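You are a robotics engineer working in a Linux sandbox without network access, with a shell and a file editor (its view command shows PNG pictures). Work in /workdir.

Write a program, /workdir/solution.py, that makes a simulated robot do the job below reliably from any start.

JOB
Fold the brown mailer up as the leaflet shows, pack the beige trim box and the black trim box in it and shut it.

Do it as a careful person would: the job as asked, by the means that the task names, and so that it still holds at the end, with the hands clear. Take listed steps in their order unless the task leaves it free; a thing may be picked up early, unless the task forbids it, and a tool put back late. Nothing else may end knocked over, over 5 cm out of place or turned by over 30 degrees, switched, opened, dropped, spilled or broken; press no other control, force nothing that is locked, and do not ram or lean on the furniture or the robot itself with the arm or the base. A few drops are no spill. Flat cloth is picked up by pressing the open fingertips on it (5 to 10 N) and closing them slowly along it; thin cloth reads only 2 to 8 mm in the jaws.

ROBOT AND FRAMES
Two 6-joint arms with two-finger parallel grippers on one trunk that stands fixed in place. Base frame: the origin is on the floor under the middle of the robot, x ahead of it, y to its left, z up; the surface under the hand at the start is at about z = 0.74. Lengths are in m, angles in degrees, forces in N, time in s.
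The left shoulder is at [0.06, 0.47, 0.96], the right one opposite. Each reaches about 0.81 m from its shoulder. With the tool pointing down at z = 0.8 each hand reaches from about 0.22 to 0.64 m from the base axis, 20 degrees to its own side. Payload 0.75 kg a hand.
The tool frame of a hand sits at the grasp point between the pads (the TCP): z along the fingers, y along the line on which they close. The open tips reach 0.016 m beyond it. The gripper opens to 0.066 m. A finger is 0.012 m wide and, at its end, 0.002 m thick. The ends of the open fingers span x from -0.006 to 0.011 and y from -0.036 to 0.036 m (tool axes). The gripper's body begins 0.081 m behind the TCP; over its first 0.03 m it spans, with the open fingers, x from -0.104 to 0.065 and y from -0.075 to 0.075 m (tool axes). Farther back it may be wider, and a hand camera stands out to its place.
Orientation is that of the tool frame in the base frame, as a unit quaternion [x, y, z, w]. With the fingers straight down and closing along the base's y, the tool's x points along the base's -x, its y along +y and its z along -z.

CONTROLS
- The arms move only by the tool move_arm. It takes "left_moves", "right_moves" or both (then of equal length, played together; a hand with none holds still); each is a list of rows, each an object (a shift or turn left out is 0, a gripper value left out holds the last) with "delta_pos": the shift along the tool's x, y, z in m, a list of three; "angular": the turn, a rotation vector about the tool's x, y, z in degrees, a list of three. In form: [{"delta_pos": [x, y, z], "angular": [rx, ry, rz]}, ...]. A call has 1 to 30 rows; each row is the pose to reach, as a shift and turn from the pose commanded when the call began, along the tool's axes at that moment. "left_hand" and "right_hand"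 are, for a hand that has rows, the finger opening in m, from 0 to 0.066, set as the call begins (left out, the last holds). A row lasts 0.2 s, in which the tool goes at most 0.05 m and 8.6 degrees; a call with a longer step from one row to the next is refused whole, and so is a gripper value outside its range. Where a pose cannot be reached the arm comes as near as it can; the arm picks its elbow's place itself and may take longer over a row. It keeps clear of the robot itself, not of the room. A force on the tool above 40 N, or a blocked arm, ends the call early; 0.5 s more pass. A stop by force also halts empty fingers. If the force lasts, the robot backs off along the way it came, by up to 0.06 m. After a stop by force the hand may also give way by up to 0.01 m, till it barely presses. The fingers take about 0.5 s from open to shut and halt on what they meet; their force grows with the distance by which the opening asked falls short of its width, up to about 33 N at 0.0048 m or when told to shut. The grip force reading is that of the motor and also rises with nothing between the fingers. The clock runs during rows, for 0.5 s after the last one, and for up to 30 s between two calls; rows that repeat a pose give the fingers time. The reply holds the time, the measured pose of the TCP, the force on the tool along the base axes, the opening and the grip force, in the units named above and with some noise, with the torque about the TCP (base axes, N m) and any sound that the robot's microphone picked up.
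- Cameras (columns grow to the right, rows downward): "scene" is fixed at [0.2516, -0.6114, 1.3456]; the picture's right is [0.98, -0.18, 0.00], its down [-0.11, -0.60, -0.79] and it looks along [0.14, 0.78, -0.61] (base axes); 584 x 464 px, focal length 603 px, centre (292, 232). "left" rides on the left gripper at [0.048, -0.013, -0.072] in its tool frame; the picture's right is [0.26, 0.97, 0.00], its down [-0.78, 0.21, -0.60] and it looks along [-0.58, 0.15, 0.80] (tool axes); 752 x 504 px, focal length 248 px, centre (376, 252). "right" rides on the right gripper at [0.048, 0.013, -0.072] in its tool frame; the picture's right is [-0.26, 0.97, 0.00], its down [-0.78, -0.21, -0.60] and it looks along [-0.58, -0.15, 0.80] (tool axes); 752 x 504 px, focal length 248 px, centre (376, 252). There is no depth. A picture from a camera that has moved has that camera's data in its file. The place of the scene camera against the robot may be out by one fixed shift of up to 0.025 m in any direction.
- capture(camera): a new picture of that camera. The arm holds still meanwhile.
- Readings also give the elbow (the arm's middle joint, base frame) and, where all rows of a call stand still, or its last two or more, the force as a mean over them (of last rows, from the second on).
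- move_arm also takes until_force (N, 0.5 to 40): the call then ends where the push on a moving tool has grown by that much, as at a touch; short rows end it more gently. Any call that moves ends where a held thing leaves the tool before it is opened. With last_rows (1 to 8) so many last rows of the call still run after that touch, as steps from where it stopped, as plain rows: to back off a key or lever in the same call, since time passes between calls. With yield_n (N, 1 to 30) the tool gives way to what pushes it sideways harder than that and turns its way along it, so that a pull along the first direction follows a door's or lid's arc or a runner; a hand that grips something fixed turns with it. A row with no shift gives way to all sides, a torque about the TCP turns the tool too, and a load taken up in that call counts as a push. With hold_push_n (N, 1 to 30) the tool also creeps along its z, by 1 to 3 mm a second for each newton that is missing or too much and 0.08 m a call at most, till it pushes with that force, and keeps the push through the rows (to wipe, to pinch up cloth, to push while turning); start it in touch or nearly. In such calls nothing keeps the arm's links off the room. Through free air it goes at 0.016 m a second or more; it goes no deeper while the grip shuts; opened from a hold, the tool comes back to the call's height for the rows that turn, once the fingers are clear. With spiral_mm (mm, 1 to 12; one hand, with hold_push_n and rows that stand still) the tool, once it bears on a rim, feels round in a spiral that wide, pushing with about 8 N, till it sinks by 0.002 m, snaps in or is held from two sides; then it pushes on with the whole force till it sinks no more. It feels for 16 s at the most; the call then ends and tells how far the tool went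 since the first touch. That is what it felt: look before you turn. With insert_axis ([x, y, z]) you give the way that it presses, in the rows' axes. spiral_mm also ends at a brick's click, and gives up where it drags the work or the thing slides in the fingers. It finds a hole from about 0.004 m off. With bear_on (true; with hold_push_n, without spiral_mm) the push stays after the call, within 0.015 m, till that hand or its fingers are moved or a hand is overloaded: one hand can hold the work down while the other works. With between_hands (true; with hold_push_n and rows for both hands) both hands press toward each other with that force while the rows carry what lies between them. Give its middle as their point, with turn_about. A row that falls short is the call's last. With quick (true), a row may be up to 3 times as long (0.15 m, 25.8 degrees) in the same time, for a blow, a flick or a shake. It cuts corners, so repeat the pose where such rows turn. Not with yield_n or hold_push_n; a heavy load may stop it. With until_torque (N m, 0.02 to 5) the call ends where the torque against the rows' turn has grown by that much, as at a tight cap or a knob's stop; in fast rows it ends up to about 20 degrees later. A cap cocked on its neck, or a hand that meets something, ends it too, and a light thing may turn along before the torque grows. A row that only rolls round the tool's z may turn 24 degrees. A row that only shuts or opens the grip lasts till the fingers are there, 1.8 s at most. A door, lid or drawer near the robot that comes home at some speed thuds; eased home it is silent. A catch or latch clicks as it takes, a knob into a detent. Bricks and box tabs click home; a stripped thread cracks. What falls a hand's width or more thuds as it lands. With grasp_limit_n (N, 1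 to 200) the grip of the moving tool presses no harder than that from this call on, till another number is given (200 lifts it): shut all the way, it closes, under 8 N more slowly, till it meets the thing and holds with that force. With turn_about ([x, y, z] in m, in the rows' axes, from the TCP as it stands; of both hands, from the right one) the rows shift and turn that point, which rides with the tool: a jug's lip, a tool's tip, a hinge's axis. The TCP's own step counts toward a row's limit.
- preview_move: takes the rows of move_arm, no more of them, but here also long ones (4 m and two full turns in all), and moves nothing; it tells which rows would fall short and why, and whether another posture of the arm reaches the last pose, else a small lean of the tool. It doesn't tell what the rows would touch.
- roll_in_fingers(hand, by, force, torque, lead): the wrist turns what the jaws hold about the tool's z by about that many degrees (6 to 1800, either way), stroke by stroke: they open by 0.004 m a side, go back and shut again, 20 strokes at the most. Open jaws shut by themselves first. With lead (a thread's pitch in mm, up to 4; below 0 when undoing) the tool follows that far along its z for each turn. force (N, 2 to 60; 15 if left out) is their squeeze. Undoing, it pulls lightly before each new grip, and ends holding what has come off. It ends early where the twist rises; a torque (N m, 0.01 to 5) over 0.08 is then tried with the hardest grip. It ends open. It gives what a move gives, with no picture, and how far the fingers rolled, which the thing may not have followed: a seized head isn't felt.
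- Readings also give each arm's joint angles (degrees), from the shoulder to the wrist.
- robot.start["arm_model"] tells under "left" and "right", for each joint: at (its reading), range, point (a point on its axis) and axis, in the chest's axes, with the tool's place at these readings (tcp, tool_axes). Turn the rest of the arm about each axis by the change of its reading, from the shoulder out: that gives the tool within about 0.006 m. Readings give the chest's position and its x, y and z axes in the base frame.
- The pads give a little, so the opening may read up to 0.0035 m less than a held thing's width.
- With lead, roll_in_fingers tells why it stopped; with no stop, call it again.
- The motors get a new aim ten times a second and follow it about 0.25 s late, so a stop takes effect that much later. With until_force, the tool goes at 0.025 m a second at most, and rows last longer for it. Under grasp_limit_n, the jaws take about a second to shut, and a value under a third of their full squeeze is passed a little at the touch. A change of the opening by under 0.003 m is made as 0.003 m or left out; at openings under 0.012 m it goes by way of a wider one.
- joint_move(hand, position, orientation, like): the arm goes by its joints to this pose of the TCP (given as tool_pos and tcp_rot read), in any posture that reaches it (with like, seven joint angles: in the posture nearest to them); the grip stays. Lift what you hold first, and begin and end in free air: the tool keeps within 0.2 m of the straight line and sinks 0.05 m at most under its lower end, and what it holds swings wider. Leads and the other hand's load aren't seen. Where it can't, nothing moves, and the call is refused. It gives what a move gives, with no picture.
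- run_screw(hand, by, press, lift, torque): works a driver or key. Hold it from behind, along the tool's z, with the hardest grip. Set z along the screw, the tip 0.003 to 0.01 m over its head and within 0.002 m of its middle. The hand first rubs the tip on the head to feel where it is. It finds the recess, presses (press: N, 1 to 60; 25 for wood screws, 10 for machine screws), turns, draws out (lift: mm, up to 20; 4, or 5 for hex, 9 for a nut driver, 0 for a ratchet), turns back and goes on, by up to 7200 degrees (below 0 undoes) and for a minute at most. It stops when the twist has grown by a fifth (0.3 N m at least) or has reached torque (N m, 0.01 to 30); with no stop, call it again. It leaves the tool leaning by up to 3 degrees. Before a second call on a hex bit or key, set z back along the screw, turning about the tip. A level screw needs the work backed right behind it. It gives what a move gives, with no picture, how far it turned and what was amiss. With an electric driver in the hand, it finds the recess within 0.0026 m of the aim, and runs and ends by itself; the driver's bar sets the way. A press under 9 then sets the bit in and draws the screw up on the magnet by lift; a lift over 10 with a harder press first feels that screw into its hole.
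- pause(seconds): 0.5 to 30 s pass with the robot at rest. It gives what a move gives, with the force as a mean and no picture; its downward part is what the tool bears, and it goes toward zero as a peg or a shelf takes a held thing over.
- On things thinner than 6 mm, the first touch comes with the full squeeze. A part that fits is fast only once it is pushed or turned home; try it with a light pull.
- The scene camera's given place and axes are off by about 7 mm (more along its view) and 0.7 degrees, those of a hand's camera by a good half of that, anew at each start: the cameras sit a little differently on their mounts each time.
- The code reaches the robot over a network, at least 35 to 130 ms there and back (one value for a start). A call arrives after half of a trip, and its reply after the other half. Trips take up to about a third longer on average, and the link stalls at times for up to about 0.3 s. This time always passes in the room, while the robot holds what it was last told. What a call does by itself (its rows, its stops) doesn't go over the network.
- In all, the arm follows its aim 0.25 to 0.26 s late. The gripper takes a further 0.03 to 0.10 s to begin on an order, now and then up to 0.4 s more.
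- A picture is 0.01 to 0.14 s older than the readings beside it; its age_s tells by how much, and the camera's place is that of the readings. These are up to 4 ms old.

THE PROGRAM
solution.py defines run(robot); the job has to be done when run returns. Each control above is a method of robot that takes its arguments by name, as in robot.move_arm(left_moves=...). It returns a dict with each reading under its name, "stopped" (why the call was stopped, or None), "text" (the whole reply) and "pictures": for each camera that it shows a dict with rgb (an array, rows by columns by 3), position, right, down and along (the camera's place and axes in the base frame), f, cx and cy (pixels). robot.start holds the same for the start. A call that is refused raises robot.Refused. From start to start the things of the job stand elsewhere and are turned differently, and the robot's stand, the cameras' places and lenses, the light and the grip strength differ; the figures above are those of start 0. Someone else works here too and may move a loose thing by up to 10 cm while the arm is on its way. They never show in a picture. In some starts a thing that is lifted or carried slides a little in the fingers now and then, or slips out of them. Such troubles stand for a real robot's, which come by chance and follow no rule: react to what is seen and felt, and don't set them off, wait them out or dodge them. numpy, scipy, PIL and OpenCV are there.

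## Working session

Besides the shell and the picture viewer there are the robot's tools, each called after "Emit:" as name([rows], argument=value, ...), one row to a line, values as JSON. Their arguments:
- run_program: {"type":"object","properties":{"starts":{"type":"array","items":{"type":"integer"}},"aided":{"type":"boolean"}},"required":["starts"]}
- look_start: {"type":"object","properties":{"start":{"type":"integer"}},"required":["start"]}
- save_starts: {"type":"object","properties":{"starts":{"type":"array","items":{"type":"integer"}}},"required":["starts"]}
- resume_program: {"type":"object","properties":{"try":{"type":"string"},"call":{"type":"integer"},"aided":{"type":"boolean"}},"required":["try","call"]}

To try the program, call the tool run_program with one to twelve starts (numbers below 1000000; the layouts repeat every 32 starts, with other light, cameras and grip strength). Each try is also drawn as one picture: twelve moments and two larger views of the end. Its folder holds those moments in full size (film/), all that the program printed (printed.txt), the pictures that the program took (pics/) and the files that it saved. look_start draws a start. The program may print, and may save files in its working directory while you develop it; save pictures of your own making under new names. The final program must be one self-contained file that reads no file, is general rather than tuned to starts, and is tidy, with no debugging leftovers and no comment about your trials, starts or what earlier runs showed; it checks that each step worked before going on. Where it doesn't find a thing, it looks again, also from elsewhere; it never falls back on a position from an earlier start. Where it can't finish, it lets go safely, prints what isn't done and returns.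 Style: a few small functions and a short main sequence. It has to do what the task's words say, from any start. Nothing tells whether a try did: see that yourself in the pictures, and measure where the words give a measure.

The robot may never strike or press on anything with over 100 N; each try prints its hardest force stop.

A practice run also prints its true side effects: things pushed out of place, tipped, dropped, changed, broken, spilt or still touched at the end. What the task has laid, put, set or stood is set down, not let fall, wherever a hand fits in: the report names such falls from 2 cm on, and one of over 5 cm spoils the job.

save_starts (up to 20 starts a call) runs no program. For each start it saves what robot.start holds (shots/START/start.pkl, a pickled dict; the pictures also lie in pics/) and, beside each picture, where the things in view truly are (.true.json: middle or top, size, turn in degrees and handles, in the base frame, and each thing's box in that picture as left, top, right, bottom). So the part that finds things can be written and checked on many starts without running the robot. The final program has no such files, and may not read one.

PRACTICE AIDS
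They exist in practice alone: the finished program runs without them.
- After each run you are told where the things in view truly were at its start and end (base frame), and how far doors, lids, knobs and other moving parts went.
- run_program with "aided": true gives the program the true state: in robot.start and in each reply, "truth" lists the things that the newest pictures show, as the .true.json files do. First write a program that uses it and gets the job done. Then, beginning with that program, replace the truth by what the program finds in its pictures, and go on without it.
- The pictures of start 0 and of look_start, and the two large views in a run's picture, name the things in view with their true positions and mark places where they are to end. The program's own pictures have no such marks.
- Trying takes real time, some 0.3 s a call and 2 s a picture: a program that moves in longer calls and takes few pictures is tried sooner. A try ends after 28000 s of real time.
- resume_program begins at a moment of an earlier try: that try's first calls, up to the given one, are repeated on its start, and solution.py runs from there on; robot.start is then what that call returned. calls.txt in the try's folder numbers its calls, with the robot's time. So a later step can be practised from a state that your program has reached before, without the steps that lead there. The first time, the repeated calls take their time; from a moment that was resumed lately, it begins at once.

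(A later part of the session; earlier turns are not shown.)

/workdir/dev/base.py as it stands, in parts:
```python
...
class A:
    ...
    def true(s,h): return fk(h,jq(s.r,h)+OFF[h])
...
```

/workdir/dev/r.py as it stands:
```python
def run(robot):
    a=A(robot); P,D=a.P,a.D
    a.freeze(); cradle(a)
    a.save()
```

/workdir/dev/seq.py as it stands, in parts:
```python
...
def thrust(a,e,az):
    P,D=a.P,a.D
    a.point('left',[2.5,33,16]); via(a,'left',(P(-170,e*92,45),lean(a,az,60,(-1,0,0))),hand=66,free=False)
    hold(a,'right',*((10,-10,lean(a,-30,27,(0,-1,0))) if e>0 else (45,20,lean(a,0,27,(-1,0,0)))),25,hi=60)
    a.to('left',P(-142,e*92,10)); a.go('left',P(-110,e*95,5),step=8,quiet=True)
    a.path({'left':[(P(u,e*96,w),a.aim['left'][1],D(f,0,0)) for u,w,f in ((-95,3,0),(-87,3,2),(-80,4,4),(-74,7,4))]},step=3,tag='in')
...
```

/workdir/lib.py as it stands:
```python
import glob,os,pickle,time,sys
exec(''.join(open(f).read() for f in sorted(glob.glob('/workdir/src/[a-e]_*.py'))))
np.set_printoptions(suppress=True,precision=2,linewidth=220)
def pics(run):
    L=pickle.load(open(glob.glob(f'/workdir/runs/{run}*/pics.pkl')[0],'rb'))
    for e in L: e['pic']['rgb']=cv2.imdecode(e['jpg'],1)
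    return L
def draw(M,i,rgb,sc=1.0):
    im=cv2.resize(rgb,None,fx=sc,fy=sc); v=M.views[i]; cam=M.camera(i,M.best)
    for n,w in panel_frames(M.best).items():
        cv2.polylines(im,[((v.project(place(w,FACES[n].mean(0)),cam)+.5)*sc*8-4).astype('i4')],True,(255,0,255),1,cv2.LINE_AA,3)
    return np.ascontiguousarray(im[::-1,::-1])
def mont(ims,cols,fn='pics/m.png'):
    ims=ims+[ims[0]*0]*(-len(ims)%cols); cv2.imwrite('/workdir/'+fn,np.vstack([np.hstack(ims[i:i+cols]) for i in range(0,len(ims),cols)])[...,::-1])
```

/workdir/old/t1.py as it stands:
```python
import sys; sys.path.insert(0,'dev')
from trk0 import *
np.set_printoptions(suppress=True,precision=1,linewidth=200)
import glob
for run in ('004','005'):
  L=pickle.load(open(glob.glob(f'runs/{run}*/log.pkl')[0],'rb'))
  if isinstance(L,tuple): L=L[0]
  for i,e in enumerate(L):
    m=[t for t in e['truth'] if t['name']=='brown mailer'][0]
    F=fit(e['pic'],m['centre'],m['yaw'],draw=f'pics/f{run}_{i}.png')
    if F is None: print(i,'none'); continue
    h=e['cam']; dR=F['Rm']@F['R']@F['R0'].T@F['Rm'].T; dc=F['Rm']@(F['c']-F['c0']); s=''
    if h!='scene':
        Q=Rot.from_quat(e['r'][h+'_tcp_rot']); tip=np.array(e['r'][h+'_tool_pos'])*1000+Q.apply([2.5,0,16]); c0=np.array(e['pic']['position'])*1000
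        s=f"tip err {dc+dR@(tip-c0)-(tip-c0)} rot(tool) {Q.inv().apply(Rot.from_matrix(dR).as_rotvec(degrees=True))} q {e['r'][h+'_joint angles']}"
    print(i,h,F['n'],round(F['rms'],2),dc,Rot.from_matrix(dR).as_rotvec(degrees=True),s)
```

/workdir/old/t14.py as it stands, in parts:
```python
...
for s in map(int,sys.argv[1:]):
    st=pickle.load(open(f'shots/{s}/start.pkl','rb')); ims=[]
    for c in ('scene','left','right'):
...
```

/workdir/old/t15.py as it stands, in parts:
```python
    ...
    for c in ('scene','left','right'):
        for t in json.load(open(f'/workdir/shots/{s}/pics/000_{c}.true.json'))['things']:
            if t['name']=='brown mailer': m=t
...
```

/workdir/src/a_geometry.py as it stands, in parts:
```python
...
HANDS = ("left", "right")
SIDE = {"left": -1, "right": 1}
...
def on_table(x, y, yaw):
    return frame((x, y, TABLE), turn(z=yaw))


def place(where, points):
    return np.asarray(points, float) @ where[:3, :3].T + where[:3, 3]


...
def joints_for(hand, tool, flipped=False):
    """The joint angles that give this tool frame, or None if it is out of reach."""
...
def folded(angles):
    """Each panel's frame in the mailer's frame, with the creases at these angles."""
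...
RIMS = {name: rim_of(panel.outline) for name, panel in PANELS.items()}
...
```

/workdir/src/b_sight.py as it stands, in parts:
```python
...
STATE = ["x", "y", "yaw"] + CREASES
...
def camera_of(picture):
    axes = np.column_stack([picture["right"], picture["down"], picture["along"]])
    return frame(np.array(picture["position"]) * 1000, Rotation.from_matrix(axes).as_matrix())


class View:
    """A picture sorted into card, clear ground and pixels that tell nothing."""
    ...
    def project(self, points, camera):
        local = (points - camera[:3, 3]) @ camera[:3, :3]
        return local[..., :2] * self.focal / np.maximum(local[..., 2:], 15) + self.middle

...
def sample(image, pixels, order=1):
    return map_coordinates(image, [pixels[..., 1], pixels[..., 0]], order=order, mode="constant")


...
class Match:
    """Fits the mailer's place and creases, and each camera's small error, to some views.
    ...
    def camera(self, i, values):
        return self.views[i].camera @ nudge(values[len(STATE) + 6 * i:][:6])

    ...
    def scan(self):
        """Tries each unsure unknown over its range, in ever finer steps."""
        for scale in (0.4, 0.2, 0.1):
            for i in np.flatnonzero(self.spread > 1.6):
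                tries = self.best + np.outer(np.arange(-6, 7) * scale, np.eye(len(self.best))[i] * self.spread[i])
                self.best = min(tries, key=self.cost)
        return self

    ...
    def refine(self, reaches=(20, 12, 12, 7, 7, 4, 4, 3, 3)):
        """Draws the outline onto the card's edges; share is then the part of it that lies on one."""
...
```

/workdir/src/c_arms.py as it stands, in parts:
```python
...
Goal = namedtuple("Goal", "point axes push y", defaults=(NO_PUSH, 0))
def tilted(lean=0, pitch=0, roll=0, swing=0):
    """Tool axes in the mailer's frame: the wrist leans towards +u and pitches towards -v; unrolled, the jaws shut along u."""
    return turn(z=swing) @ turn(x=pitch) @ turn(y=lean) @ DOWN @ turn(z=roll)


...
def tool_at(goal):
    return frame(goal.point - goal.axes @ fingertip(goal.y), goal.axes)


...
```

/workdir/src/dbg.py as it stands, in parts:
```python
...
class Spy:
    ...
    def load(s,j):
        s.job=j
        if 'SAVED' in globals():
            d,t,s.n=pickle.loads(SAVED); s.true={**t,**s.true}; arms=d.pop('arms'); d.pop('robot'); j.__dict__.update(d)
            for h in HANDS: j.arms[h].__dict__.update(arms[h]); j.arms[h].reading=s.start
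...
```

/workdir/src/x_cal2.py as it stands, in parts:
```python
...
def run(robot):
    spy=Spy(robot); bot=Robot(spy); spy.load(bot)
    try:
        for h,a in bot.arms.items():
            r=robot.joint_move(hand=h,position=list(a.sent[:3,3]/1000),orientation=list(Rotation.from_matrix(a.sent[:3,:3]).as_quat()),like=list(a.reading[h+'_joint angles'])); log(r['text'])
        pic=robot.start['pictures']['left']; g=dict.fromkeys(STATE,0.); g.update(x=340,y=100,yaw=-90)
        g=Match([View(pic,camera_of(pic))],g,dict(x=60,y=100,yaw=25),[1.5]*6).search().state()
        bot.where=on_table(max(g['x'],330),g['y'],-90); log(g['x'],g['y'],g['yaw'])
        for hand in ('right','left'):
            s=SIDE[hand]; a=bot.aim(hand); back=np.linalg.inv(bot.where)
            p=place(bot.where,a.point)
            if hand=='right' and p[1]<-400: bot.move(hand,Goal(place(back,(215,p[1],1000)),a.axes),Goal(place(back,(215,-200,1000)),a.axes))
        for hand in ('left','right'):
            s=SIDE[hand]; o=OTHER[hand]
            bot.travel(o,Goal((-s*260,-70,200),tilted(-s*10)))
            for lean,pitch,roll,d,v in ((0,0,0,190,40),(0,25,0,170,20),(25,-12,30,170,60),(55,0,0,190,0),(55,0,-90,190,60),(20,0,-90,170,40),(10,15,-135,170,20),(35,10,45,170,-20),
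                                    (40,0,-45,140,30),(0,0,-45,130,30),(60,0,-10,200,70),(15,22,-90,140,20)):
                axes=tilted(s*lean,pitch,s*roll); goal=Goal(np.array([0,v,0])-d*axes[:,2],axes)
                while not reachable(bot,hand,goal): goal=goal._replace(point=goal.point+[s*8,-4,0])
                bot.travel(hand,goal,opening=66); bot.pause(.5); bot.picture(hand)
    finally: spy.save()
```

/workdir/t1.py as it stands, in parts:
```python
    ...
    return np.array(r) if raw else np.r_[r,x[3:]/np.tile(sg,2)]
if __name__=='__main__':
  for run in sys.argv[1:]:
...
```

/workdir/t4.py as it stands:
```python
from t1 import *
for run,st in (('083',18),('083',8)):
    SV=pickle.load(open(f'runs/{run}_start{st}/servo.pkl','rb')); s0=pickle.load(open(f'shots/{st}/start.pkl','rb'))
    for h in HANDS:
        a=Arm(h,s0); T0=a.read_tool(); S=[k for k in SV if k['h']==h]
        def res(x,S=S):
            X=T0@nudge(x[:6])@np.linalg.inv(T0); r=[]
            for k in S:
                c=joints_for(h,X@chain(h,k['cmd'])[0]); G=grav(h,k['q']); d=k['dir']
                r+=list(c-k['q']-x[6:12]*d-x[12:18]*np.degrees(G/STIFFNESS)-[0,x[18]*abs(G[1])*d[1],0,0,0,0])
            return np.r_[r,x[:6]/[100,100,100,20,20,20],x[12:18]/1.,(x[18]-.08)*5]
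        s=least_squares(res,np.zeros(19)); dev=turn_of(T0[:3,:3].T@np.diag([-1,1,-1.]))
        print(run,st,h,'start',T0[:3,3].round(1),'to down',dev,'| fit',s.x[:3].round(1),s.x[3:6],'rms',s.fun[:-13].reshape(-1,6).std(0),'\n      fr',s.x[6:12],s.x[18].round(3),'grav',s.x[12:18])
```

Emit:
run_program(starts=[8,18], aided=true)

```text
start 8: the program ran to its end; ended at 154 s after 79 calls; force stops 0; side effects: none; picture: runs/083_start8/film.png
truly, at the start (base frame, m): brown mailer middle [0.422, 0.2, 0.741], turned -85.0 degrees; trim box middle [0.629, -0.15, 0.75], turned -124.0 degrees; brown mailer inside top [0.426, 0.2, 0.743], turned -85.0 degrees; trim box middle [0.507, -0.065, 0.75], turned 72.0 degrees; brown mailer left outer wall middle [0.412, 0.32, 0.741], turned to -0.0 degrees (shut 90.0, open 0.0); brown mailer left wall top middle [0.41, 0.354, 0.741], turned to 0.0 degrees (shut 90.0, open 0.0); brown mailer left back ear middle [0.497, 0.315, 0.741], turned to 0.0 degrees (shut 90.0, open 0.0); brown mailer left inner wall middle [0.407, 0.388, 0.741], turned to 0.0 degrees (shut 90.0, open 0.0); brown mailer left front ear middle [0.329, 0.302, 0.741], turned to -0.0 degrees (shut 90.0, open 0.0); brown mailer back wall middle [0.507, 0.207, 0.741], turned to -0.0 degrees (shut 90.0, open 0.0); brown mailer front wall middle [0.337, 0.193, 0.741], turned to 0.0 degrees (shut 90.0, open 0.0); brown mailer left lid wing middle [0.583, 0.314, 0.741], turned to 0.0 degrees (shut 90.0, open 0.0); brown mailer lid middle [0.591, 0.214, 0.741], turned to -0.0 degrees (shut 90.0, open 0.0); brown mailer right back ear middle [0.515, 0.098, 0.741], turned to 0.0 degrees (shut 90.0, open 0.0); brown mailer right outer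 wall middle [0.432, 0.08, 0.741], turned to -0.0 degrees (shut 90.0, open 0.0); medium strap bundle middle [0.69, -0.54, 0.978], turned -2.0 degrees
truly, at the end (base frame, m): brown mailer middle [0.422, 0.2, 0.741], turned -85.0 degrees; trim box middle [0.629, -0.15, 0.75], turned -124.0 degrees; brown mailer inside top [0.426, 0.2, 0.743], turned -85.0 degrees; trim box middle [0.507, -0.065, 0.75], turned 72.0 degrees; brown mailer right front ear middle [0.347, 0.085, 0.741], turned to -0.0 degrees (shut 90.0, open 0.0); brown mailer right outer wall middle [0.432, 0.08, 0.741], turned to -0.0 degrees (shut 90.0, open 0.0); brown mailer right wall top middle [0.435, 0.046, 0.741], turned to 0.0 degrees (shut 90.0, open 0.0); brown mailer right inner wall middle [0.437, 0.012, 0.741], turned to 0.0 degrees (shut 90.0, open 0.0); brown mailer front wall middle [0.337, 0.193, 0.741], turned to 0.0 degrees (shut 90.0, open 0.0); brown mailer right back ear middle [0.515, 0.098, 0.741], turned to 0.0 degrees (shut 90.0, open 0.0); brown mailer back wall middle [0.507, 0.207, 0.741], turned to -0.0 degrees (shut 90.0, open 0.0); brown mailer left inner wall middle [0.407, 0.388, 0.741], turned to 0.0 degrees (shut 90.0, open 0.0); brown mailer left wall top middle [0.41, 0.354, 0.741], turned to 0.0 degrees (shut 90.0, open 0.0); brown mailer left outer wall middle [0.412, 0.32, 0.741], turned to -0.0 degrees (shut 90.0, open 0.0); leather swatch middle [0.401, 0.59, 0.758], turned -90.0 degrees; leather swatch middle [0.323, 0.59, 0.758], turned -90.0 degrees
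truly, parts that move: brown mailer left outer wall turns from 90 (shut) to 0 (open) degrees: -0 at the start, -0 to -0 on the way, -0 at the end; brown mailer left wall top turns from 90 (shut) to 0 (open) degrees: 0 at the start, 0 to 0 on the way, 0 at the end; brown mailer left back ear turns from 90 (shut) to 0 (open) degrees: 0 at the start, 0 to 0 on the way, 0 at the end; brown mailer left inner wall turns from 90 (shut) to 0 (open) degrees: 0 at the start, 0 to 0 on the way, 0 at the end; brown mailer left front ear turns from 90 (shut) to 0 (open) degrees: -0 at the start, -0 to -0 on the way, -0 at the end; brown mailer back wall turns from 90 (shut) to 0 (open) degrees: -0 at the start, -0 to -0 on the way, -0 at the end; brown mailer front wall turns from 90 (shut) to 0 (open) degrees: 0 at the start, 0 to 0 on the way, 0 at the end; brown mailer left lid wing turns from 90 (shut) to 0 (open) degrees: 0 at the start, 0 to 0 on the way, 0 at the end

start 18: the program ran to its end; ended at 172 s after 83 calls; force stops 0; side effects: none; picture: runs/083_start18/film.png
truly, at the start (base frame, m): brown mailer middle [0.35, 0.003, 0.741], turned -99.0 degrees; trim box middle [0.355, -0.294, 0.75], turned -82.0 degrees; brown mailer inside top [0.354, 0.003, 0.743], turned -99.0 degrees; trim box middle [0.471, -0.305, 0.75], turned 148.0 degrees; brown mailer front wall middle [0.265, 0.017, 0.741], turned to 0.0 degrees (shut 90.0, open 0.0); brown mailer back wall middle [0.434, -0.01, 0.741], turned to -0.0 degrees (shut 90.0, open 0.0); brown mailer left outer wall middle [0.368, 0.122, 0.741], turned to -0.0 degrees (shut 90.0, open 0.0); brown mailer right outer wall middle [0.331, -0.115, 0.741], turned to -0.0 degrees (shut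 90.0, open 0.0); brown mailer left front ear middle [0.283, 0.124, 0.741], turned to -0.0 degrees (shut 90.0, open 0.0); brown mailer left back ear middle [0.449, 0.098, 0.741], turned to 0.0 degrees (shut 90.0, open 0.0); brown mailer right front ear middle [0.25, -0.091, 0.741], turned to -0.0 degrees (shut 90.0, open 0.0); brown mailer right back ear middle [0.416, -0.117, 0.741], turned to 0.0 degrees (shut 90.0, open 0.0); brown mailer left wall top middle [0.373, 0.156, 0.741], turned to 0.0 degrees (shut 90.0, open 0.0); brown mailer right wall top middle [0.326, -0.15, 0.741], turned to 0.0 degrees (shut 90.0, open 0.0); brown mailer lid middle [0.517, -0.023, 0.741], turned to -0.0 degrees (shut 90.0, open 0.0); brown mailer left inner wall middle [0.379, 0.19, 0.741], turned to 0.0 degrees (shut 90.0, open 0.0)
truly, at the end (base frame, m): brown mailer middle [0.35, 0.003, 0.741], turned -99.0 degrees; trim box middle [0.355, -0.294, 0.75], turned -82.0 degrees; brown mailer inside top [0.354, 0.003, 0.743], turned -99.0 degrees; trim box middle [0.471, -0.305, 0.75], turned 148.0 degrees; brown mailer right outer wall middle [0.331, -0.115, 0.741], turned to -0.0 degrees (shut 90.0, open 0.0); brown mailer right front ear middle [0.25, -0.091, 0.741], turned to -0.0 degrees (shut 90.0, open 0.0); brown mailer front wall middle [0.265, 0.017, 0.741], turned to 0.0 degrees (shut 90.0, open 0.0); brown mailer right wall top middle [0.326, -0.15, 0.741], turned to 0.0 degrees (shut 90.0, open 0.0); brown mailer right back ear middle [0.416, -0.117, 0.741], turned to 0.0 degrees (shut 90.0, open 0.0); brown mailer back wall middle [0.434, -0.01, 0.741], turned to -0.0 degrees (shut 90.0, open 0.0); brown mailer right inner wall middle [0.32, -0.183, 0.741],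 turned to 0.0 degrees (shut 90.0, open 0.0); brown mailer left front ear middle [0.283, 0.124, 0.741], turned to -0.0 degrees (shut 90.0, open 0.0); brown mailer left outer wall middle [0.368, 0.122, 0.741], turned to -0.0 degrees (shut 90.0, open 0.0); brown mailer right lid wing middle [0.502, -0.122, 0.741], turned to 0.0 degrees (shut 90.0, open 0.0); brown mailer left back ear middle [0.449, 0.098, 0.741], turned to 0.0 degrees (shut 90.0, open 0.0); brown mailer lid middle [0.517, -0.023, 0.741], turned to -0.0 degrees (shut 90.0, open 0.0)
truly, parts that move: brown mailer front wall turns from 90 (shut) to 0 (open) degrees: 0 at the start, 0 to 0 on the way, 0 at the end; brown mailer back wall turns from 90 (shut) to 0 (open) degrees: -0 at the start, -0 to -0 on the way, -0 at the end; brown mailer left outer wall turns from 90 (shut) to 0 (open) degrees: -0 at the start, -0 to -0 on the way, -0 at the end; brown mailer right outer wall turns from 90 (shut) to 0 (open) degrees: -0 at the start, -0 to -0 on the way, -0 at the end; brown mailer left front ear turns from 90 (shut) to 0 (open) degrees: -0 at the start, -0 to -0 on the way, -0 at the end; brown mailer left back ear turns from 90 (shut) to 0 (open) degrees: 0 at the start, 0 to 0 on the way, 0 at the end; brown mailer right front ear turns from 90 (shut) to 0 (open) degrees: -0 at the start, -0 to -0 on the way, -0 at the end; brown mailer right back ear turns from 90 (shut) to 0 (open) degrees: 0 at the start, 0 to 0 on the way, 0 at the end
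```

```bash
cd /workdir; sed -i "s/for run,st in .*/for run,st in (('083',18),('083',8)):/" t4.py; python3 t4.py; grep -v "^#" runs/083_start8/out.txt | head -50; grep "^#" runs/083_start8/out.txt | tail -12
```

```text
083 18 left start [352.3  12.4 990.2] to down [ 1.26 -0.8  -0.34] | fit [-0.1 -0.2  1.8] [-0.21  0.09  0.1 ] rms [0.09 0.14 0.19 0.21 0.14 0.3 ] 
      fr [0.27 0.05 0.43 0.23 0.11 0.3 ] 0.095 grav [ 0.   -0.55 -0.64 -0.28  0.01  0.07]
083 18 right start [ 414.7 -348.1 1071.1] to down [-0.34 -0.92  0.23] | fit [-0.6  0.7  3.1] [ 0.38  0.42 -0.12] rms [0.07 0.15 0.2  0.26 0.21 0.25] 
      fr [0.2  0.18 0.46 0.1  0.2  0.35] 0.079 grav [-0.   -0.38 -0.43 -0.29 -0.11  0.13]
083 8 left start [ 425.8  304.5 1012. ] to down [ 0.46 -1.15 -0.23] | fit [0.4 0.3 3.5] [-0.28  0.56  0.07] rms [0.1  0.11 0.16 0.18 0.19 0.19] 
      fr [0.32 0.1  0.6  0.18 0.19 0.44] 0.085 grav [ 0.   -0.46 -0.22 -0.05  0.01  0.02]
083 8 right start [ 361.5 -671.3 1024.7] to down [ 0.8  -1.26 -0.11] | fit [-0.6 -0.1 -1.2] [0.69 0.43 0.02] rms [0.12 0.2  0.19 0.14 0.21 0.18] 
      fr [0.25 0.45 0.44 0.17 0.18 0.3 ] 0.046 grav [-0.   -0.33 -0.42 -0.11 -0.26 -0.01]
t: 0.8
left_tool_pos: [0.4259, 0.3044, 1.0094]
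left_tcp_rot: [0.002, 1.0, 0.006, -0.012]
left_wrist_force: [1.2, -0.3, 3.3]
left_torque: [0.02, 0.04, 0.0]
left_opening: 0.066
left_gripper_force: 0.0
left_joint angles: [24.4, 9.7, 0.0, 87.4, 0.0, 84.5, 24.2]
left_elbow: [0.159, 0.4251, 1.2462]
right_tool_pos: [0.3611, -0.6711, 1.0247]
right_tcp_rot: [0.001, 1.0, 0.008, -0.011]
right_wrist_force: [-2.3, 1.7, -0.5]
right_torque: [0.0, -0.1, -0.04]
right_opening: 0.066
right_gripper_force: 0.0
right_joint angles: [-33.7, 1.9, 0.0, 94.4, 0.0, 85.3, -33.7]
right_elbow: [0.1181, -0.5092, 1.258]
chest position: [0.0, -0.0, 0.9598]
chest axes: [[1.0, 0.0, 0.0], [0.0, 1.0, 0.0], [0.0, 0.0, 1.0]]
t: 1.6
left_tool_pos: [0.4252, 0.3048, 1.0076]
left_tcp_rot: [0.002, 1.0, 0.008, -0.016]
left_wrist_force: [-2.2, 0.1, 1.2]
left_torque: [0.01, -0.12, 0.01]
left_opening: 0.066
left_gripper_force: 0.1
left_joint angles: [24.4, 9.9, 0.0, 87.4, 0.0, 84.7, 24.2]
left_elbow: [0.1599, 0.4249, 1.2451]
right_tool_pos: [0.3616, -0.6715, 1.0229]
right_tcp_rot: [0.001, 1.0, 0.009, -0.013]
right_wrist_force: [1.3, -0.7, 2.7]
right_torque: [-0.02, -0.06, 0.01]
right_opening: 0.066
right_gripper_force: 0.0
right_joint angles: [-33.7, 2.2, 0.0, 94.5, 0.0, 85.1, -33.7]
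right_elbow: [0.1189, -0.509, 1.2569]
chest position: [0.0, -0.0, 0.9598]
chest axes: [[1.0, 0.0, 0.0], [0.0, 1.0, 0.0], [0.0, 0.0, 1.0]]
435.2021820996732 175.45686429287923 -83.23090727756245
#44 travel r (115 -111 142) e(3 -3 -13) F(-2 0 3) 
#47 travel r (211 22 138) e(3 -3 -13) F(7 -10 -1) 
#50 travel r (162 -2 89) e(6 -2 -20) F(-6 9 -4) 
#53 travel r (159 54 91) e(3 -6 -18) F(8 -10 3) 
#56 travel r (159 -9 138) e(5 -1 -22) F(-0 -0 -5) 
#59 travel r (122 -68 141) e(4 -1 -20) F(-15 8 -1) 
#62 travel r (103 -67 116) e(5 -23 -21) F(-11 6 -2) 
#63 travel r (101 -50 116) e(4 -5 -21) F(-8 6 -3) 
#66 travel r (102 21 88) e(4 -5 -19) F(11 -13 1) 
#69 travel r (190 -63 110) e(6 -1 -20) F(-11 8 -1) 
#72 travel r (177 65 83) e(3 -5 -17) F(-1 2 1) 
#75 travel r (91 -55 103) e(7 -1 -22) F(-3 2 -3) 
```

```bash
cd /workdir; cat > t5.py <<'EOF'
from lib import *
L=pics('083_start8'); mont([cv2.resize(L[i]['pic']['rgb'],None,fx=.62,fy=.62,interpolation=cv2.INTER_AREA) for i in (1,3,5,13,15,17)],3)
EOF
python3 t5.py
```

```text
(no output)
```

View /workdir/pics/m.png

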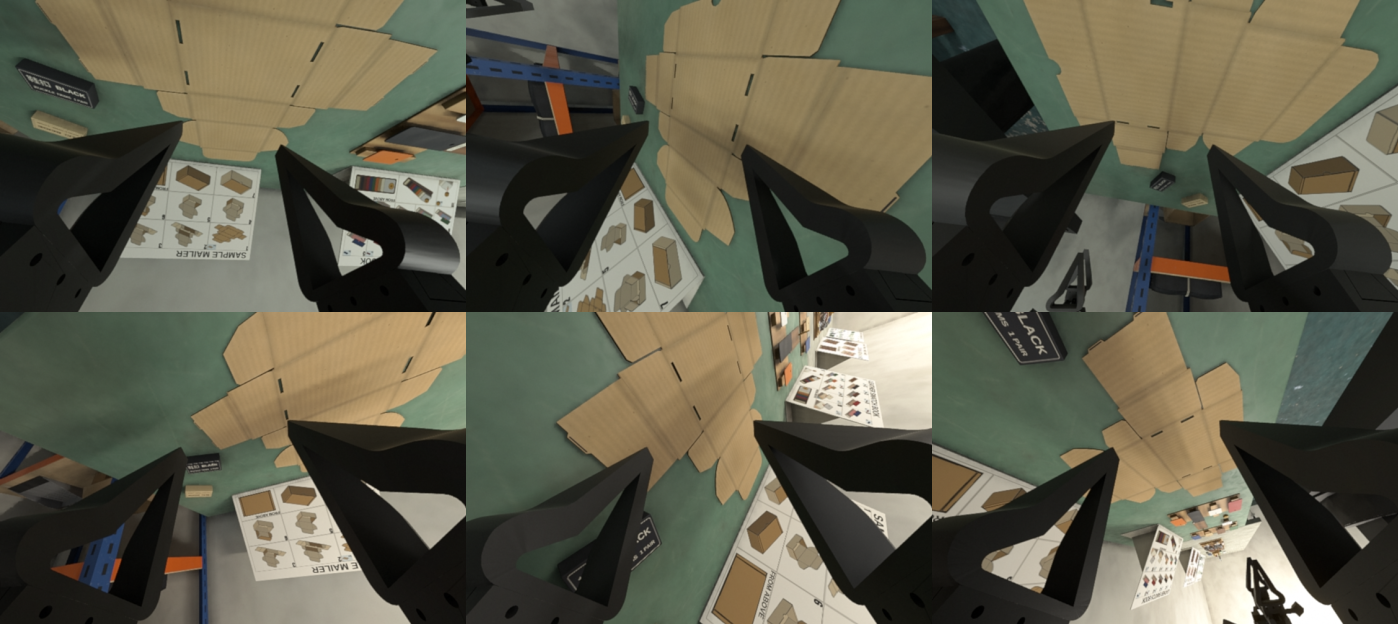

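```bash
cd /workdir; for d in runs/0[2-7]*_start18; do n=$(ls $d/pics 2>/dev/null | grep -E "(left|right).png" | wc -l); echo -n "$(basename $d|cut -c1-3):$n "; done; echo; ls runs/080*/pics | head -30
```

```text
020:4 021:8 022:4 023:4 024:3 025:2 026:5 027:2 028:2 029:0 030:0 031:2 032:2 033:0 034:2 035:0 036:0 037:0 038:0 039:0 040:0 041:0 042:2 043:2 044:1 045:1 046:1 047:2 048:1 049:1 050:2 051:0 052:0 053:3 054:2 055:2 056:2 057:2 058:1 059:1 060:2 061:2 062:1 063:1 064:2 065:1 066:1 067:1 068:1 069:3 070:1 071:0 072:0 073:1 074:3 075:2 076:3 077:0 078:2 079:3 
664_left.json
664_left.png
676_left.json
676_left.png
677_right.json
677_right.png
678_scene.json
678_scene.png
```

```bash
cd /workdir; python3 - <<'EOF'
import cv2,glob,numpy as np
fs=[sorted(glob.glob(f'runs/{r}*/pics/*t.png'))[i] for r,i in (('023',-1),('031',0),('031',1),('042',0),('053',-1),('080',-1))]
ims=[cv2.resize(cv2.imread(f)[::-1,::-1],None,fx=.62,fy=.62,interpolation=cv2.INTER_AREA) for f in fs]
cv2.imwrite('pics/m.png',np.vstack([np.hstack(ims[:3]),np.hstack(ims[3:])]))
EOF
```

```text
(no output)
```

View /workdir/pics/m.png

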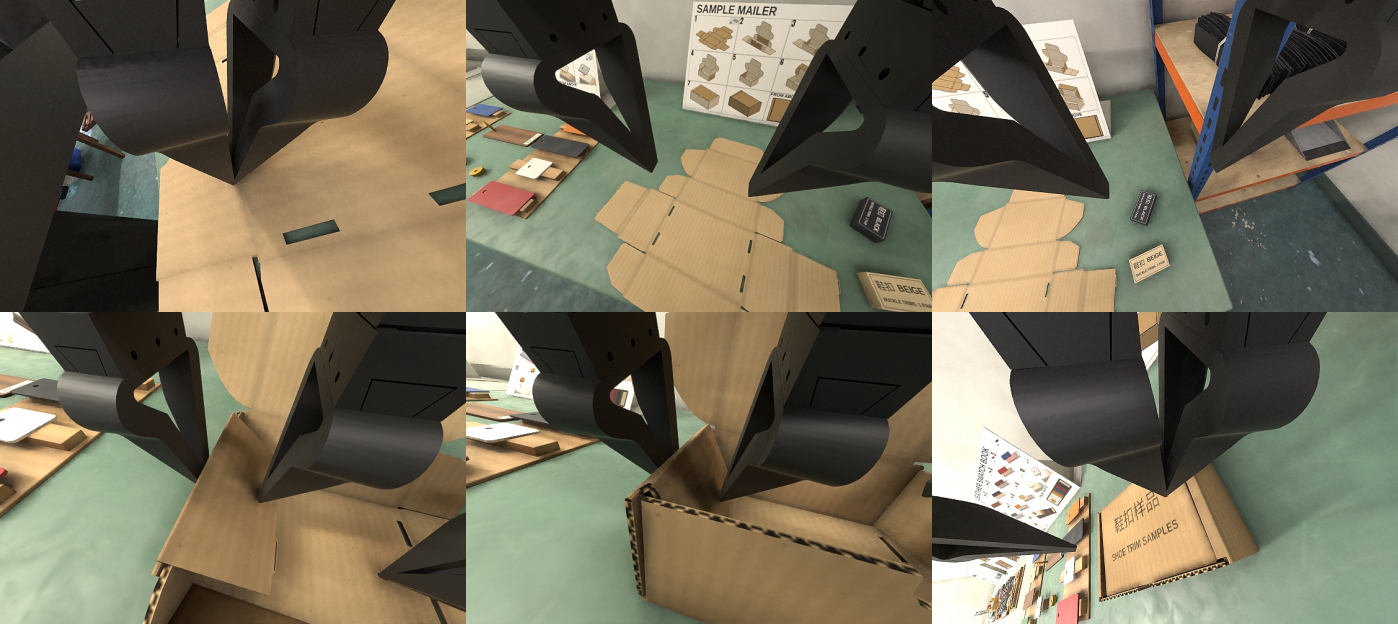

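```bash
cd /workdir; cat > t5.py <<'EOF'
from lib import *
import itertools
L=pics('083_start8')+pics('083_start18'); FM={};MT={}
for h in HANDS:
    im=np.array([e['pic']['rgb'][...,1] for e in L if e['h']==h]); FM[h]=cv2.dilate(cv2.morphologyEx((np.percentile(im,60,axis=0)<62).astype('u1'),cv2.MORPH_OPEN,np.ones((7,7))),np.ones((9,9))); MT[h]=[e for e in L if e['h']==h][0]
pickle.dump((FM,MT),open('fm.pkl','wb'))
def both(**k): return {f'{s} {n.replace("_"," ")}':v for s in HANDS for n,v in k.items()}
ST={'flat':{}, 'walls':dict(back=80,front=85),'ears':dict(back=80,front=85,**both(back_ear=90,front_ear=90)),'box':dict(back=90,front=90,**both(back_ear=90,front_ear=90,outer=90,top=90,inner=90)),}
ST['wings']=dict(ST['box'],tuck=50,**both(wing=95))
def view(h,g): return View(MT[h]['pic'],on_table(0,0,0)@tool_at(g)@MT[h]['mount'])
V={h:View(MT[h]['pic'],np.eye(4)) for h in HANDS}
PTS={k:np.vstack([place(w,RIMS[n][0]) for n,w in folded(a).items()])[::3] for k,a in ST.items()}
def vis(h,g):
    cam=tool_at(g)@MT[h]['mount']; return [sample(1-FM[h],V[h].project(p,cam),0).mean() for p in PTS.values()]
if __name__=='__main__':
  out=[]
  for u,v,w,lean,pitch,sw in itertools.product((130,170,210),(-110,-70,-30),(180,230),(0,15,30,45),(0,15,30,45),(0,20,40,60,80)):
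    r=[];qs=[]
    for h in HANDS:
        s=SIDE[h]; g=Goal(np.array([s*u,v,w]),tilted(s*lean,pitch,0,s*sw)); r.append(vis(h,g))
        qs+=[joints_for(h,on_table(360,yc,-90)@tool_at(g)) for yc in (40,150)]
    if any(q is None for q in qs): continue
    qs=np.array(qs)
    if qs[:,4].min()<20 or qs[:,2].max()>160 or qs[:,1].min()<-70 or abs(qs[:,[3,5]]).max()>140: continue
    out.append((np.mean(r)+np.min(r),(u,v,w,lean,pitch,sw),np.mean(r,0),qs))
  out.sort(key=lambda x:-x[0])
  for o in out[:8]+[o for o in out if o[1][2]==180][:5]: print(o[1],o[2],o[3][[0,1,3]].round().astype(int).tolist())
EOF
python3 t5.py
```

```text
(130, -110, 230, 0, 30, 40) [0.98 0.99 0.99 0.99 0.99] [[65, -16, 127, -18, 43, 35], [48, -35, 141, -6, 45, 11], [76, 17, 87, -21, 53, 45]]
(210, -70, 230, 15, 30, 40) [0.99 1.   1.   0.99 0.98] [[31, -23, 134, 28, 45, -29], [1, -29, 139, 35, 62, -58], [58, 3, 108, 9, 37, 8]]
(210, -70, 180, 15, 45, 60) [0.98 0.97 0.97 0.99 1.  ] [[18, -13, 144, 65, 46, -95], [-12, -14, 145, 53, 65, -109], [51, 6, 122, 67, 23, -72]]
(210, -110, 230, 15, 30, 40) [0.97 1.   1.   1.   1.  ] [[37, -30, 139, 24, 44, -20], [1, -39, 144, 34, 65, -55], [64, -1, 112, 4, 36, 17]]
(170, -110, 230, 30, 15, 20) [0.97 0.98 0.99 0.99 0.98] [[38, -20, 132, 32, 49, -4], [10, -30, 139, 35, 66, -27], [61, 7, 102, 20, 42, 25]]
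(210, -30, 230, 0, 30, 80) [0.97 0.98 0.98 1.   1.  ] [[25, -12, 123, 30, 55, -70], [1, -17, 127, 32, 66, -91], [51, 10, 97, 19, 48, -39]]
(210, -110, 230, 30, 30, 20) [0.99 1.   1.   0.98 0.97] [[32, -33, 145, 39, 40, -20], [-9, -39, 148, 44, 68, -54], [63, -4, 119, 10, 23, 27]]
(210, -70, 180, 30, 45, 40) [0.96 0.98 0.98 1.   1.  ] [[15, -12, 147, 75, 47, -94], [-16, -12, 147, 59, 67, -104], [51, 6, 126, 90, 22, -82]]
(210, -70, 180, 15, 45, 60) [0.98 0.97 0.97 0.99 1.  ] [[18, -13, 144, 65, 46, -95], [-12, -14, 145, 53, 65, -109], [51, 6, 122, 67, 23, -72]]
(210, -70, 180, 30, 45, 40) [0.96 0.98 0.98 1.   1.  ] [[15, -12, 147, 75, 47, -94], [-16, -12, 147, 59, 67, -104], [51, 6, 126, 90, 22, -82]]
(210, -30, 180, 30, 45, 60) [0.95 0.94 0.94 0.99 1.  ] [[10, 4, 128, 61, 65, -99], [-11, 4, 128, 49, 78, -108], [39, 17, 110, 69, 47, -81]]
(210, -70, 180, 45, 45, 20) [0.93 0.99 0.99 1.   1.  ] [[12, -11, 153, 91, 50, -99], [-21, -9, 151, 66, 70, -104], [52, 6, 131, 127, 25, -106]]
(210, -30, 180, 0, 45, 80) [0.94 0.94 0.94 1.   1.  ] [[16, -7, 136, 61, 46, -107], [-9, -8, 138, 53, 63, -120], [47, 10, 115, 58, 27, -79]]
```

```bash
cd /workdir; cat > t6.py <<'EOF'
from lib import *
import json
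YE=dict(zip(range(32),[-330,-230,-330,-280,-330,-280,-380,-330,-280,-280,-330,-380,-330,-230,-330,-330,-430,-380,-430,-280,-380,-380,-280,-330,-280,-280,-230,-280,-280,-230,-430,-330]))
def things(s):
    T={};B={}
    for c in ('scene','left','right'):
        for t in json.load(open(f'shots/{s}/pics/000_{c}.true.json'))['things']:
            if t['name']=='trim box': B[tuple(t['centre'])]=t
            else: T[t['name']]=t
    m=T['brown mailer']; return (m['centre'][0]*1000,m['centre'][1]*1000,m['yaw']),[(k[0]*1000,k[1]*1000,b['yaw']) for k,b in B.items()]
if __name__=='__main__':
  ims=[]
  for s in (1,13,26,29,3,5,8,9,19,22,24,25,27,28,0,2,10,15):
    st=pickle.load(open(f'shots/{s}/start.pkl','rb')); m,B=things(s); g=dict.fromkeys(STATE,0.); g.update(x=m[0],y=m[1],yaw=m[2])
    X,Y=np.meshgrid(np.arange(700,250,-2.),np.arange(YE[s]+100,YE[s]-200,-2.),indexing='ij'); im=np.zeros(X.shape+(3,),'u1')
    for k,c in enumerate(('scene','left','right')):
        p=st['pictures'][c]; v=View(p,camera_of(p)); M=Match([v],g,{},[8]*3+[.7 if c=='scene' else 4]*3).scan().refine(); cam=M.camera(0,M.best)
        if M.count<50:
            if c!='scene': continue
            cam=v.camera
        r,gr,b=cv2.split(p['rgb'].astype('f4')+3); blue=((b>1.45*r)&(b>1.25*gr)).astype('f4')
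        sc=np.mean([sample(blue,v.project(np.stack([X,Y,X*0+z],-1),cam),0) for z in range(640,1001,20)],0); im[...,k]=255*sc/max(sc.max(),.2)
    for x in (300,400,500,600): cv2.line(im,(0,(700-x)//2),(150,(700-x)//2),(90,90,90),1)
    cv2.line(im,(50,0),(50,225),(255,255,255),1); cv2.line(im,(149,0),(149,225),(255,255,0),1); cv2.putText(im,f'{s} {YE[s]}',(2,220),0,.5,(255,255,255)); ims.append(im)
  mont(ims,9)
EOF
python3 t6.py
```

```text
(no output)
```

View /workdir/pics/m.png

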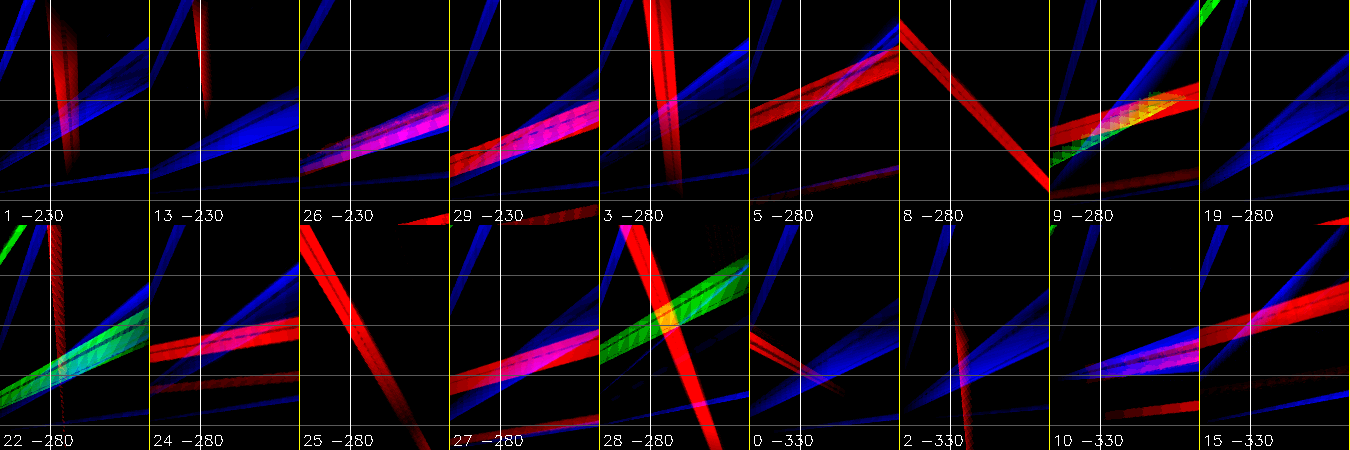

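```bash
cd /workdir; for r in 034 035 036 037 038 039 040 041 042 043 044 045 046 047 048 049 050 051 052 053 054 055 056 057 058; do d=$(ls -d runs/${r}*); echo "$r $(grep -m1 -o '^#[0-9]*' $d/out.txt)..$(grep -o '^#[0-9]*' $d/out.txt | tail -1) $(grep -c click $d/out.txt) $(awk '/^def run/{f=1;next} f' $d/solution.py | tr -s ' \n' ' ' | sed 's/a=A(robot);//; s/P,D=a.P,a.D//' | cut -c1-330)"; done
```

```text
034 #1..#58 0    drag(a,333,112,-89) via(a,'left',(P(-100,80,70),lean(a,180,0,(-1,0,0)))) pinch_up(a,'left',(-133.5,82),(-1,0),1,16,8,38,astep=8); log('set',a.A['bearL']) a.point('left',[2.5,33,16]); via(a,'left',(P(-170,96,40),lean(a,180,60,(-1,0,0))),hand=66) via(a,'right',(P(10,-10,50),lean(a,-30,27,(0,-1,0)))); press(a,'right',10,-10,25,h
035 #46..#69 0   back2(a); a.cap('scene'); a.save() 
036 #46..#54 0   back2(a); a.cap('scene'); a.save() 
037 #46..#71 0   back2(a); a.cap('scene'); a.save() 
038 #47..#48 0    lift(a,'right'); a.go('left',a.tip('left')+D(-80,0,5),quiet=True) front(a); back2(a); a.cap('scene'); a.save() 
039 #46..#90 0    park(a,'right'); a.go('left',a.tip('left')+D(-80,0,5),quiet=True) front(a); park(a,'right'); back2(a); a.cap('scene'); a.save() 
040 #93..#130 0    park(a,'left'); drag(a,340,112,-85); park(a,'left'); park(a,'right') back2(a); park(a,'left'); park(a,'right'); a.cap('scene'); a.save() 
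041 #131..#195 0    ears(a,-1); ears(a,1); a.cap('scene'); a.save() 
042 #162..#202 0    flap(a,-1); a.cap('scene'); a.save() 
043 #1..#168 0    drag(a,345,118,-87); park(a,'left'); pinches(a); back1(a); front(a); back2(a); ears(a,1); park(a,'left'); ears(a,-1); a.save() 
044 #169..#228 0    drag(a,365,100,-88); park(a,'left'); inside(a,'right'); walls_up(a); flap(a,-1); a.cap('scene'); a.save() 
045 #187..#224 0    flap(a,-1); a.cap('scene'); flap2(a,-1); a.cap('scene'); a.save() 
046 #187..#221 0    flap(a,-1); ear_press(a,'right'); a.pause(3); flap2(a,-1); a.cap('scene'); a.save() 
047 #222..#236 0   ; h='left' b=a.tip(h) a.go(h,a.ctip(h),hand=0,grasp_limit_n=12,tag='grip12') for F in (6,12,18,24,30): a.go(h,a.ctip(h),F=[0,0,-F],tag=f'down {F}'); a.pause(1) a.cap(h) a.go(h,a.ctip(h),hand=24,tag='open'); a.pause(2); a.cap(h) a.save() 
048 #222..#249 0   ; h='left'; o='right' a.go(h,a.ctip(h),hand=0,grasp_limit_n=15,F=[0,0,-8],tag='grip15') R=lean(a,0,70,(0,-1,0)) a.go(o,P(55,0,82),R,hand=24,tag='up'); a.go(o,P(55,0,82),R,hand=66,tag='open') for e in (1,-1,1,-1): Re=vr(D(-e*7,0,0))@R a.go(o,P(55,e*2,78),Re,quiet=True); a.go(o,P(55,e*2,72),F=[0,0,-12],step=4,tag='on') for d in 
049 #222..#249 0   ; h='left'; o='right' a.cmd[o]=pose(a.r,o); a.aim[o]=a.true(o); a.q[o]=jq(a.r,o); a.F[o]=Z3; a.b[o]=np.zeros(6) a.go(h,a.ctip(h),hand=0,grasp_limit_n=15,F=[0,0,-8],tag='grip15') R=lean(a,0,70,(0,-1,0)) a.go(o,P(58,-3,82),R,hand=24,tag='up'); a.go(o,P(58,-3,82),R,hand=66,tag='open') for e in (1,-1,1,-1): Re=vr(D(-e*7,0,0))@R a.
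050 #250..#261 0   ; h='left'; o='right' for F in (12,18,24): a.go(h,a.ctip(h),F=[0,0,-F],tag=f'down {F}'); a.pause(1) a.go(h,a.ctip(h),F=[0,0,-6],tag=f'ease') a.go(h,a.ctip(h),F=[0,0,-6],hand=0,grasp_limit_n=6,tag=f'6');a.pause(1) a.go(h,a.ctip(h),F=[0,0,-12],tag=f'down');a.pause(1) a.cap(h) a.save() 
051 #203..#228 0   ; h='left'; o='right' for e in (1,-1,1): rock(a,o,e,14,(54,44)); a.go(o,a.tip(o)+[0,0,12],tag='off') rock(a,o,0,24,(58,52,46)) flap2(a,-1) a.save() 
052 #105..#120 0    def at(th,u,t,az,N=0,push=0,r=44): c,s=cs(th); d=1.3+6*s; return P(u,-54.1-r*c-d*s,1.3+r*s-d*c),lean(a,az,t,(-1,0,0)),D(push,s*N,c*N) for th in (154,160,166): a.path({'left':[at(th,-20,50,180,N=8)]},step=6,tag=str(th)); a.pause(2) a.path({'left':[at(th,-20,50,180) for th in (130,110,90,65)]},tag='back'); a.pause(4) a.path({'l
053 #251..#269 0   ; h='left'; o='right'; s=-1 rock(a,o,0,16,(60,54),u=58,v=-3) for i in range(3): a.point(h,TIP) a.go(h,P(-78,-5,30),jaws(a,s,0,25),hand=26,tag='open'); a.pause(1) a.go(h,P(-85,-5,28),hand=0,grasp_limit_n=12,F=[0,0,-5],tag='pinch'); a.pause(1) a.cap(h) a.go(h,P(-78,-5,30),jaws(a,s,0,25),hand=30,tag='open'); a.pause(1); a.cap(h) 
054 #270..#280 0   ; h='left'; o='right'; s=-1; v=-5 a.point(h,TIP) a.go(h,P(-76,v,80),jaws(a,s,0,25),hand=34,tag='up') a.go(h,P(-78,v,84),jaws(a,s,62,0),hand=0,tag='lean',grasp_limit_n=200) a.go(h,P(-76,v,72),tag='near',step=4) for F in (6,12,18,24): a.go(h,P(-76,v,68),F=[0,0,-F],tag=f'down {F}') a.pause(1); a.cap(h) a.go(h,P(-76,v,84),tag='off
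055 #281..#298 0   ; h='left'; o='right'; s=-1; v=-5 def roll(keys): for u,w,t,p,g,F,I in keys: a.point(h,[2.5,-s*g/2,16]); a.go(h,P(s*u,v,w),jaws(a,s,t,p),hand=g,F=D(-s*I,0,-F),tag=f'roll {u} {w} {t} {g} {F}',step=6) if a.tip(h)[2]-a.ctip(h)[2]>18: a.save(); raise SystemExit a.point(h,TIP) a.go(h,P(-150,v,75),jaws(a,s,52,0),tag='out'); a.go(h,P
056 #287..#295 0   ; h='left'; o='right'; s=-1; v=-5 def roll(keys): for u,w,t,p,g,F,I in keys: a.point(h,[2.5,-s*g/2,16]); a.go(h,P(s*u,v,w),jaws(a,s,t,p),hand=g,F=D(-s*I,0,-F),tag=f'roll {u} {w} {t} {g} {F}',step=6) if a.tip(h)[2]-a.ctip(h)[2]>18: a.save(); raise SystemExit roll(((89,52,60,0,30,0,1),(89,48,70,0,30,0,2),(89,42,70,0,30,6,3),(89,
057 #296..#305 0   ; h='left'; o='right'; s=-1; v=-5 def roll(keys): for u,w,t,p,g,F,I in keys: a.point(h,[2.5,-s*g/2,16]); a.go(h,P(s*u,v,w),jaws(a,s,t,p),hand=g,F=D(-s*I,0,-F),tag=f'roll {u} {w} {t} {g} {F}',step=6) if a.tip(h)[2]-a.ctip(h)[2]>18: a.save(); raise SystemExit roll(((89,38,70,0,30,30,8),(89,36,60,3,30,14,4),(89,35,45,8,30,8,2),(8
058 #207..#224 0   ; h='left'; o='right'; s=-1; v=-5 a.path({h:[fat(a,s,v,*k) for k in ((60,58,55),(72,58,52,0,1))]},step=8,tag='raise') rolls(a,s,((106,56,50,0,22,0,0),(104,56,48,0,38,0,0),(90,56,48,0,38,0,1),(89,42,48,0,38,2,2),(89,52,48,0,25,3,2),(89,60,48,0,14,4,2),(89,57,48,0,14,12,2),(89,55,48,0,14,20,2),(89,55,48,0,14,26,2), (89,54,36,6,1
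```

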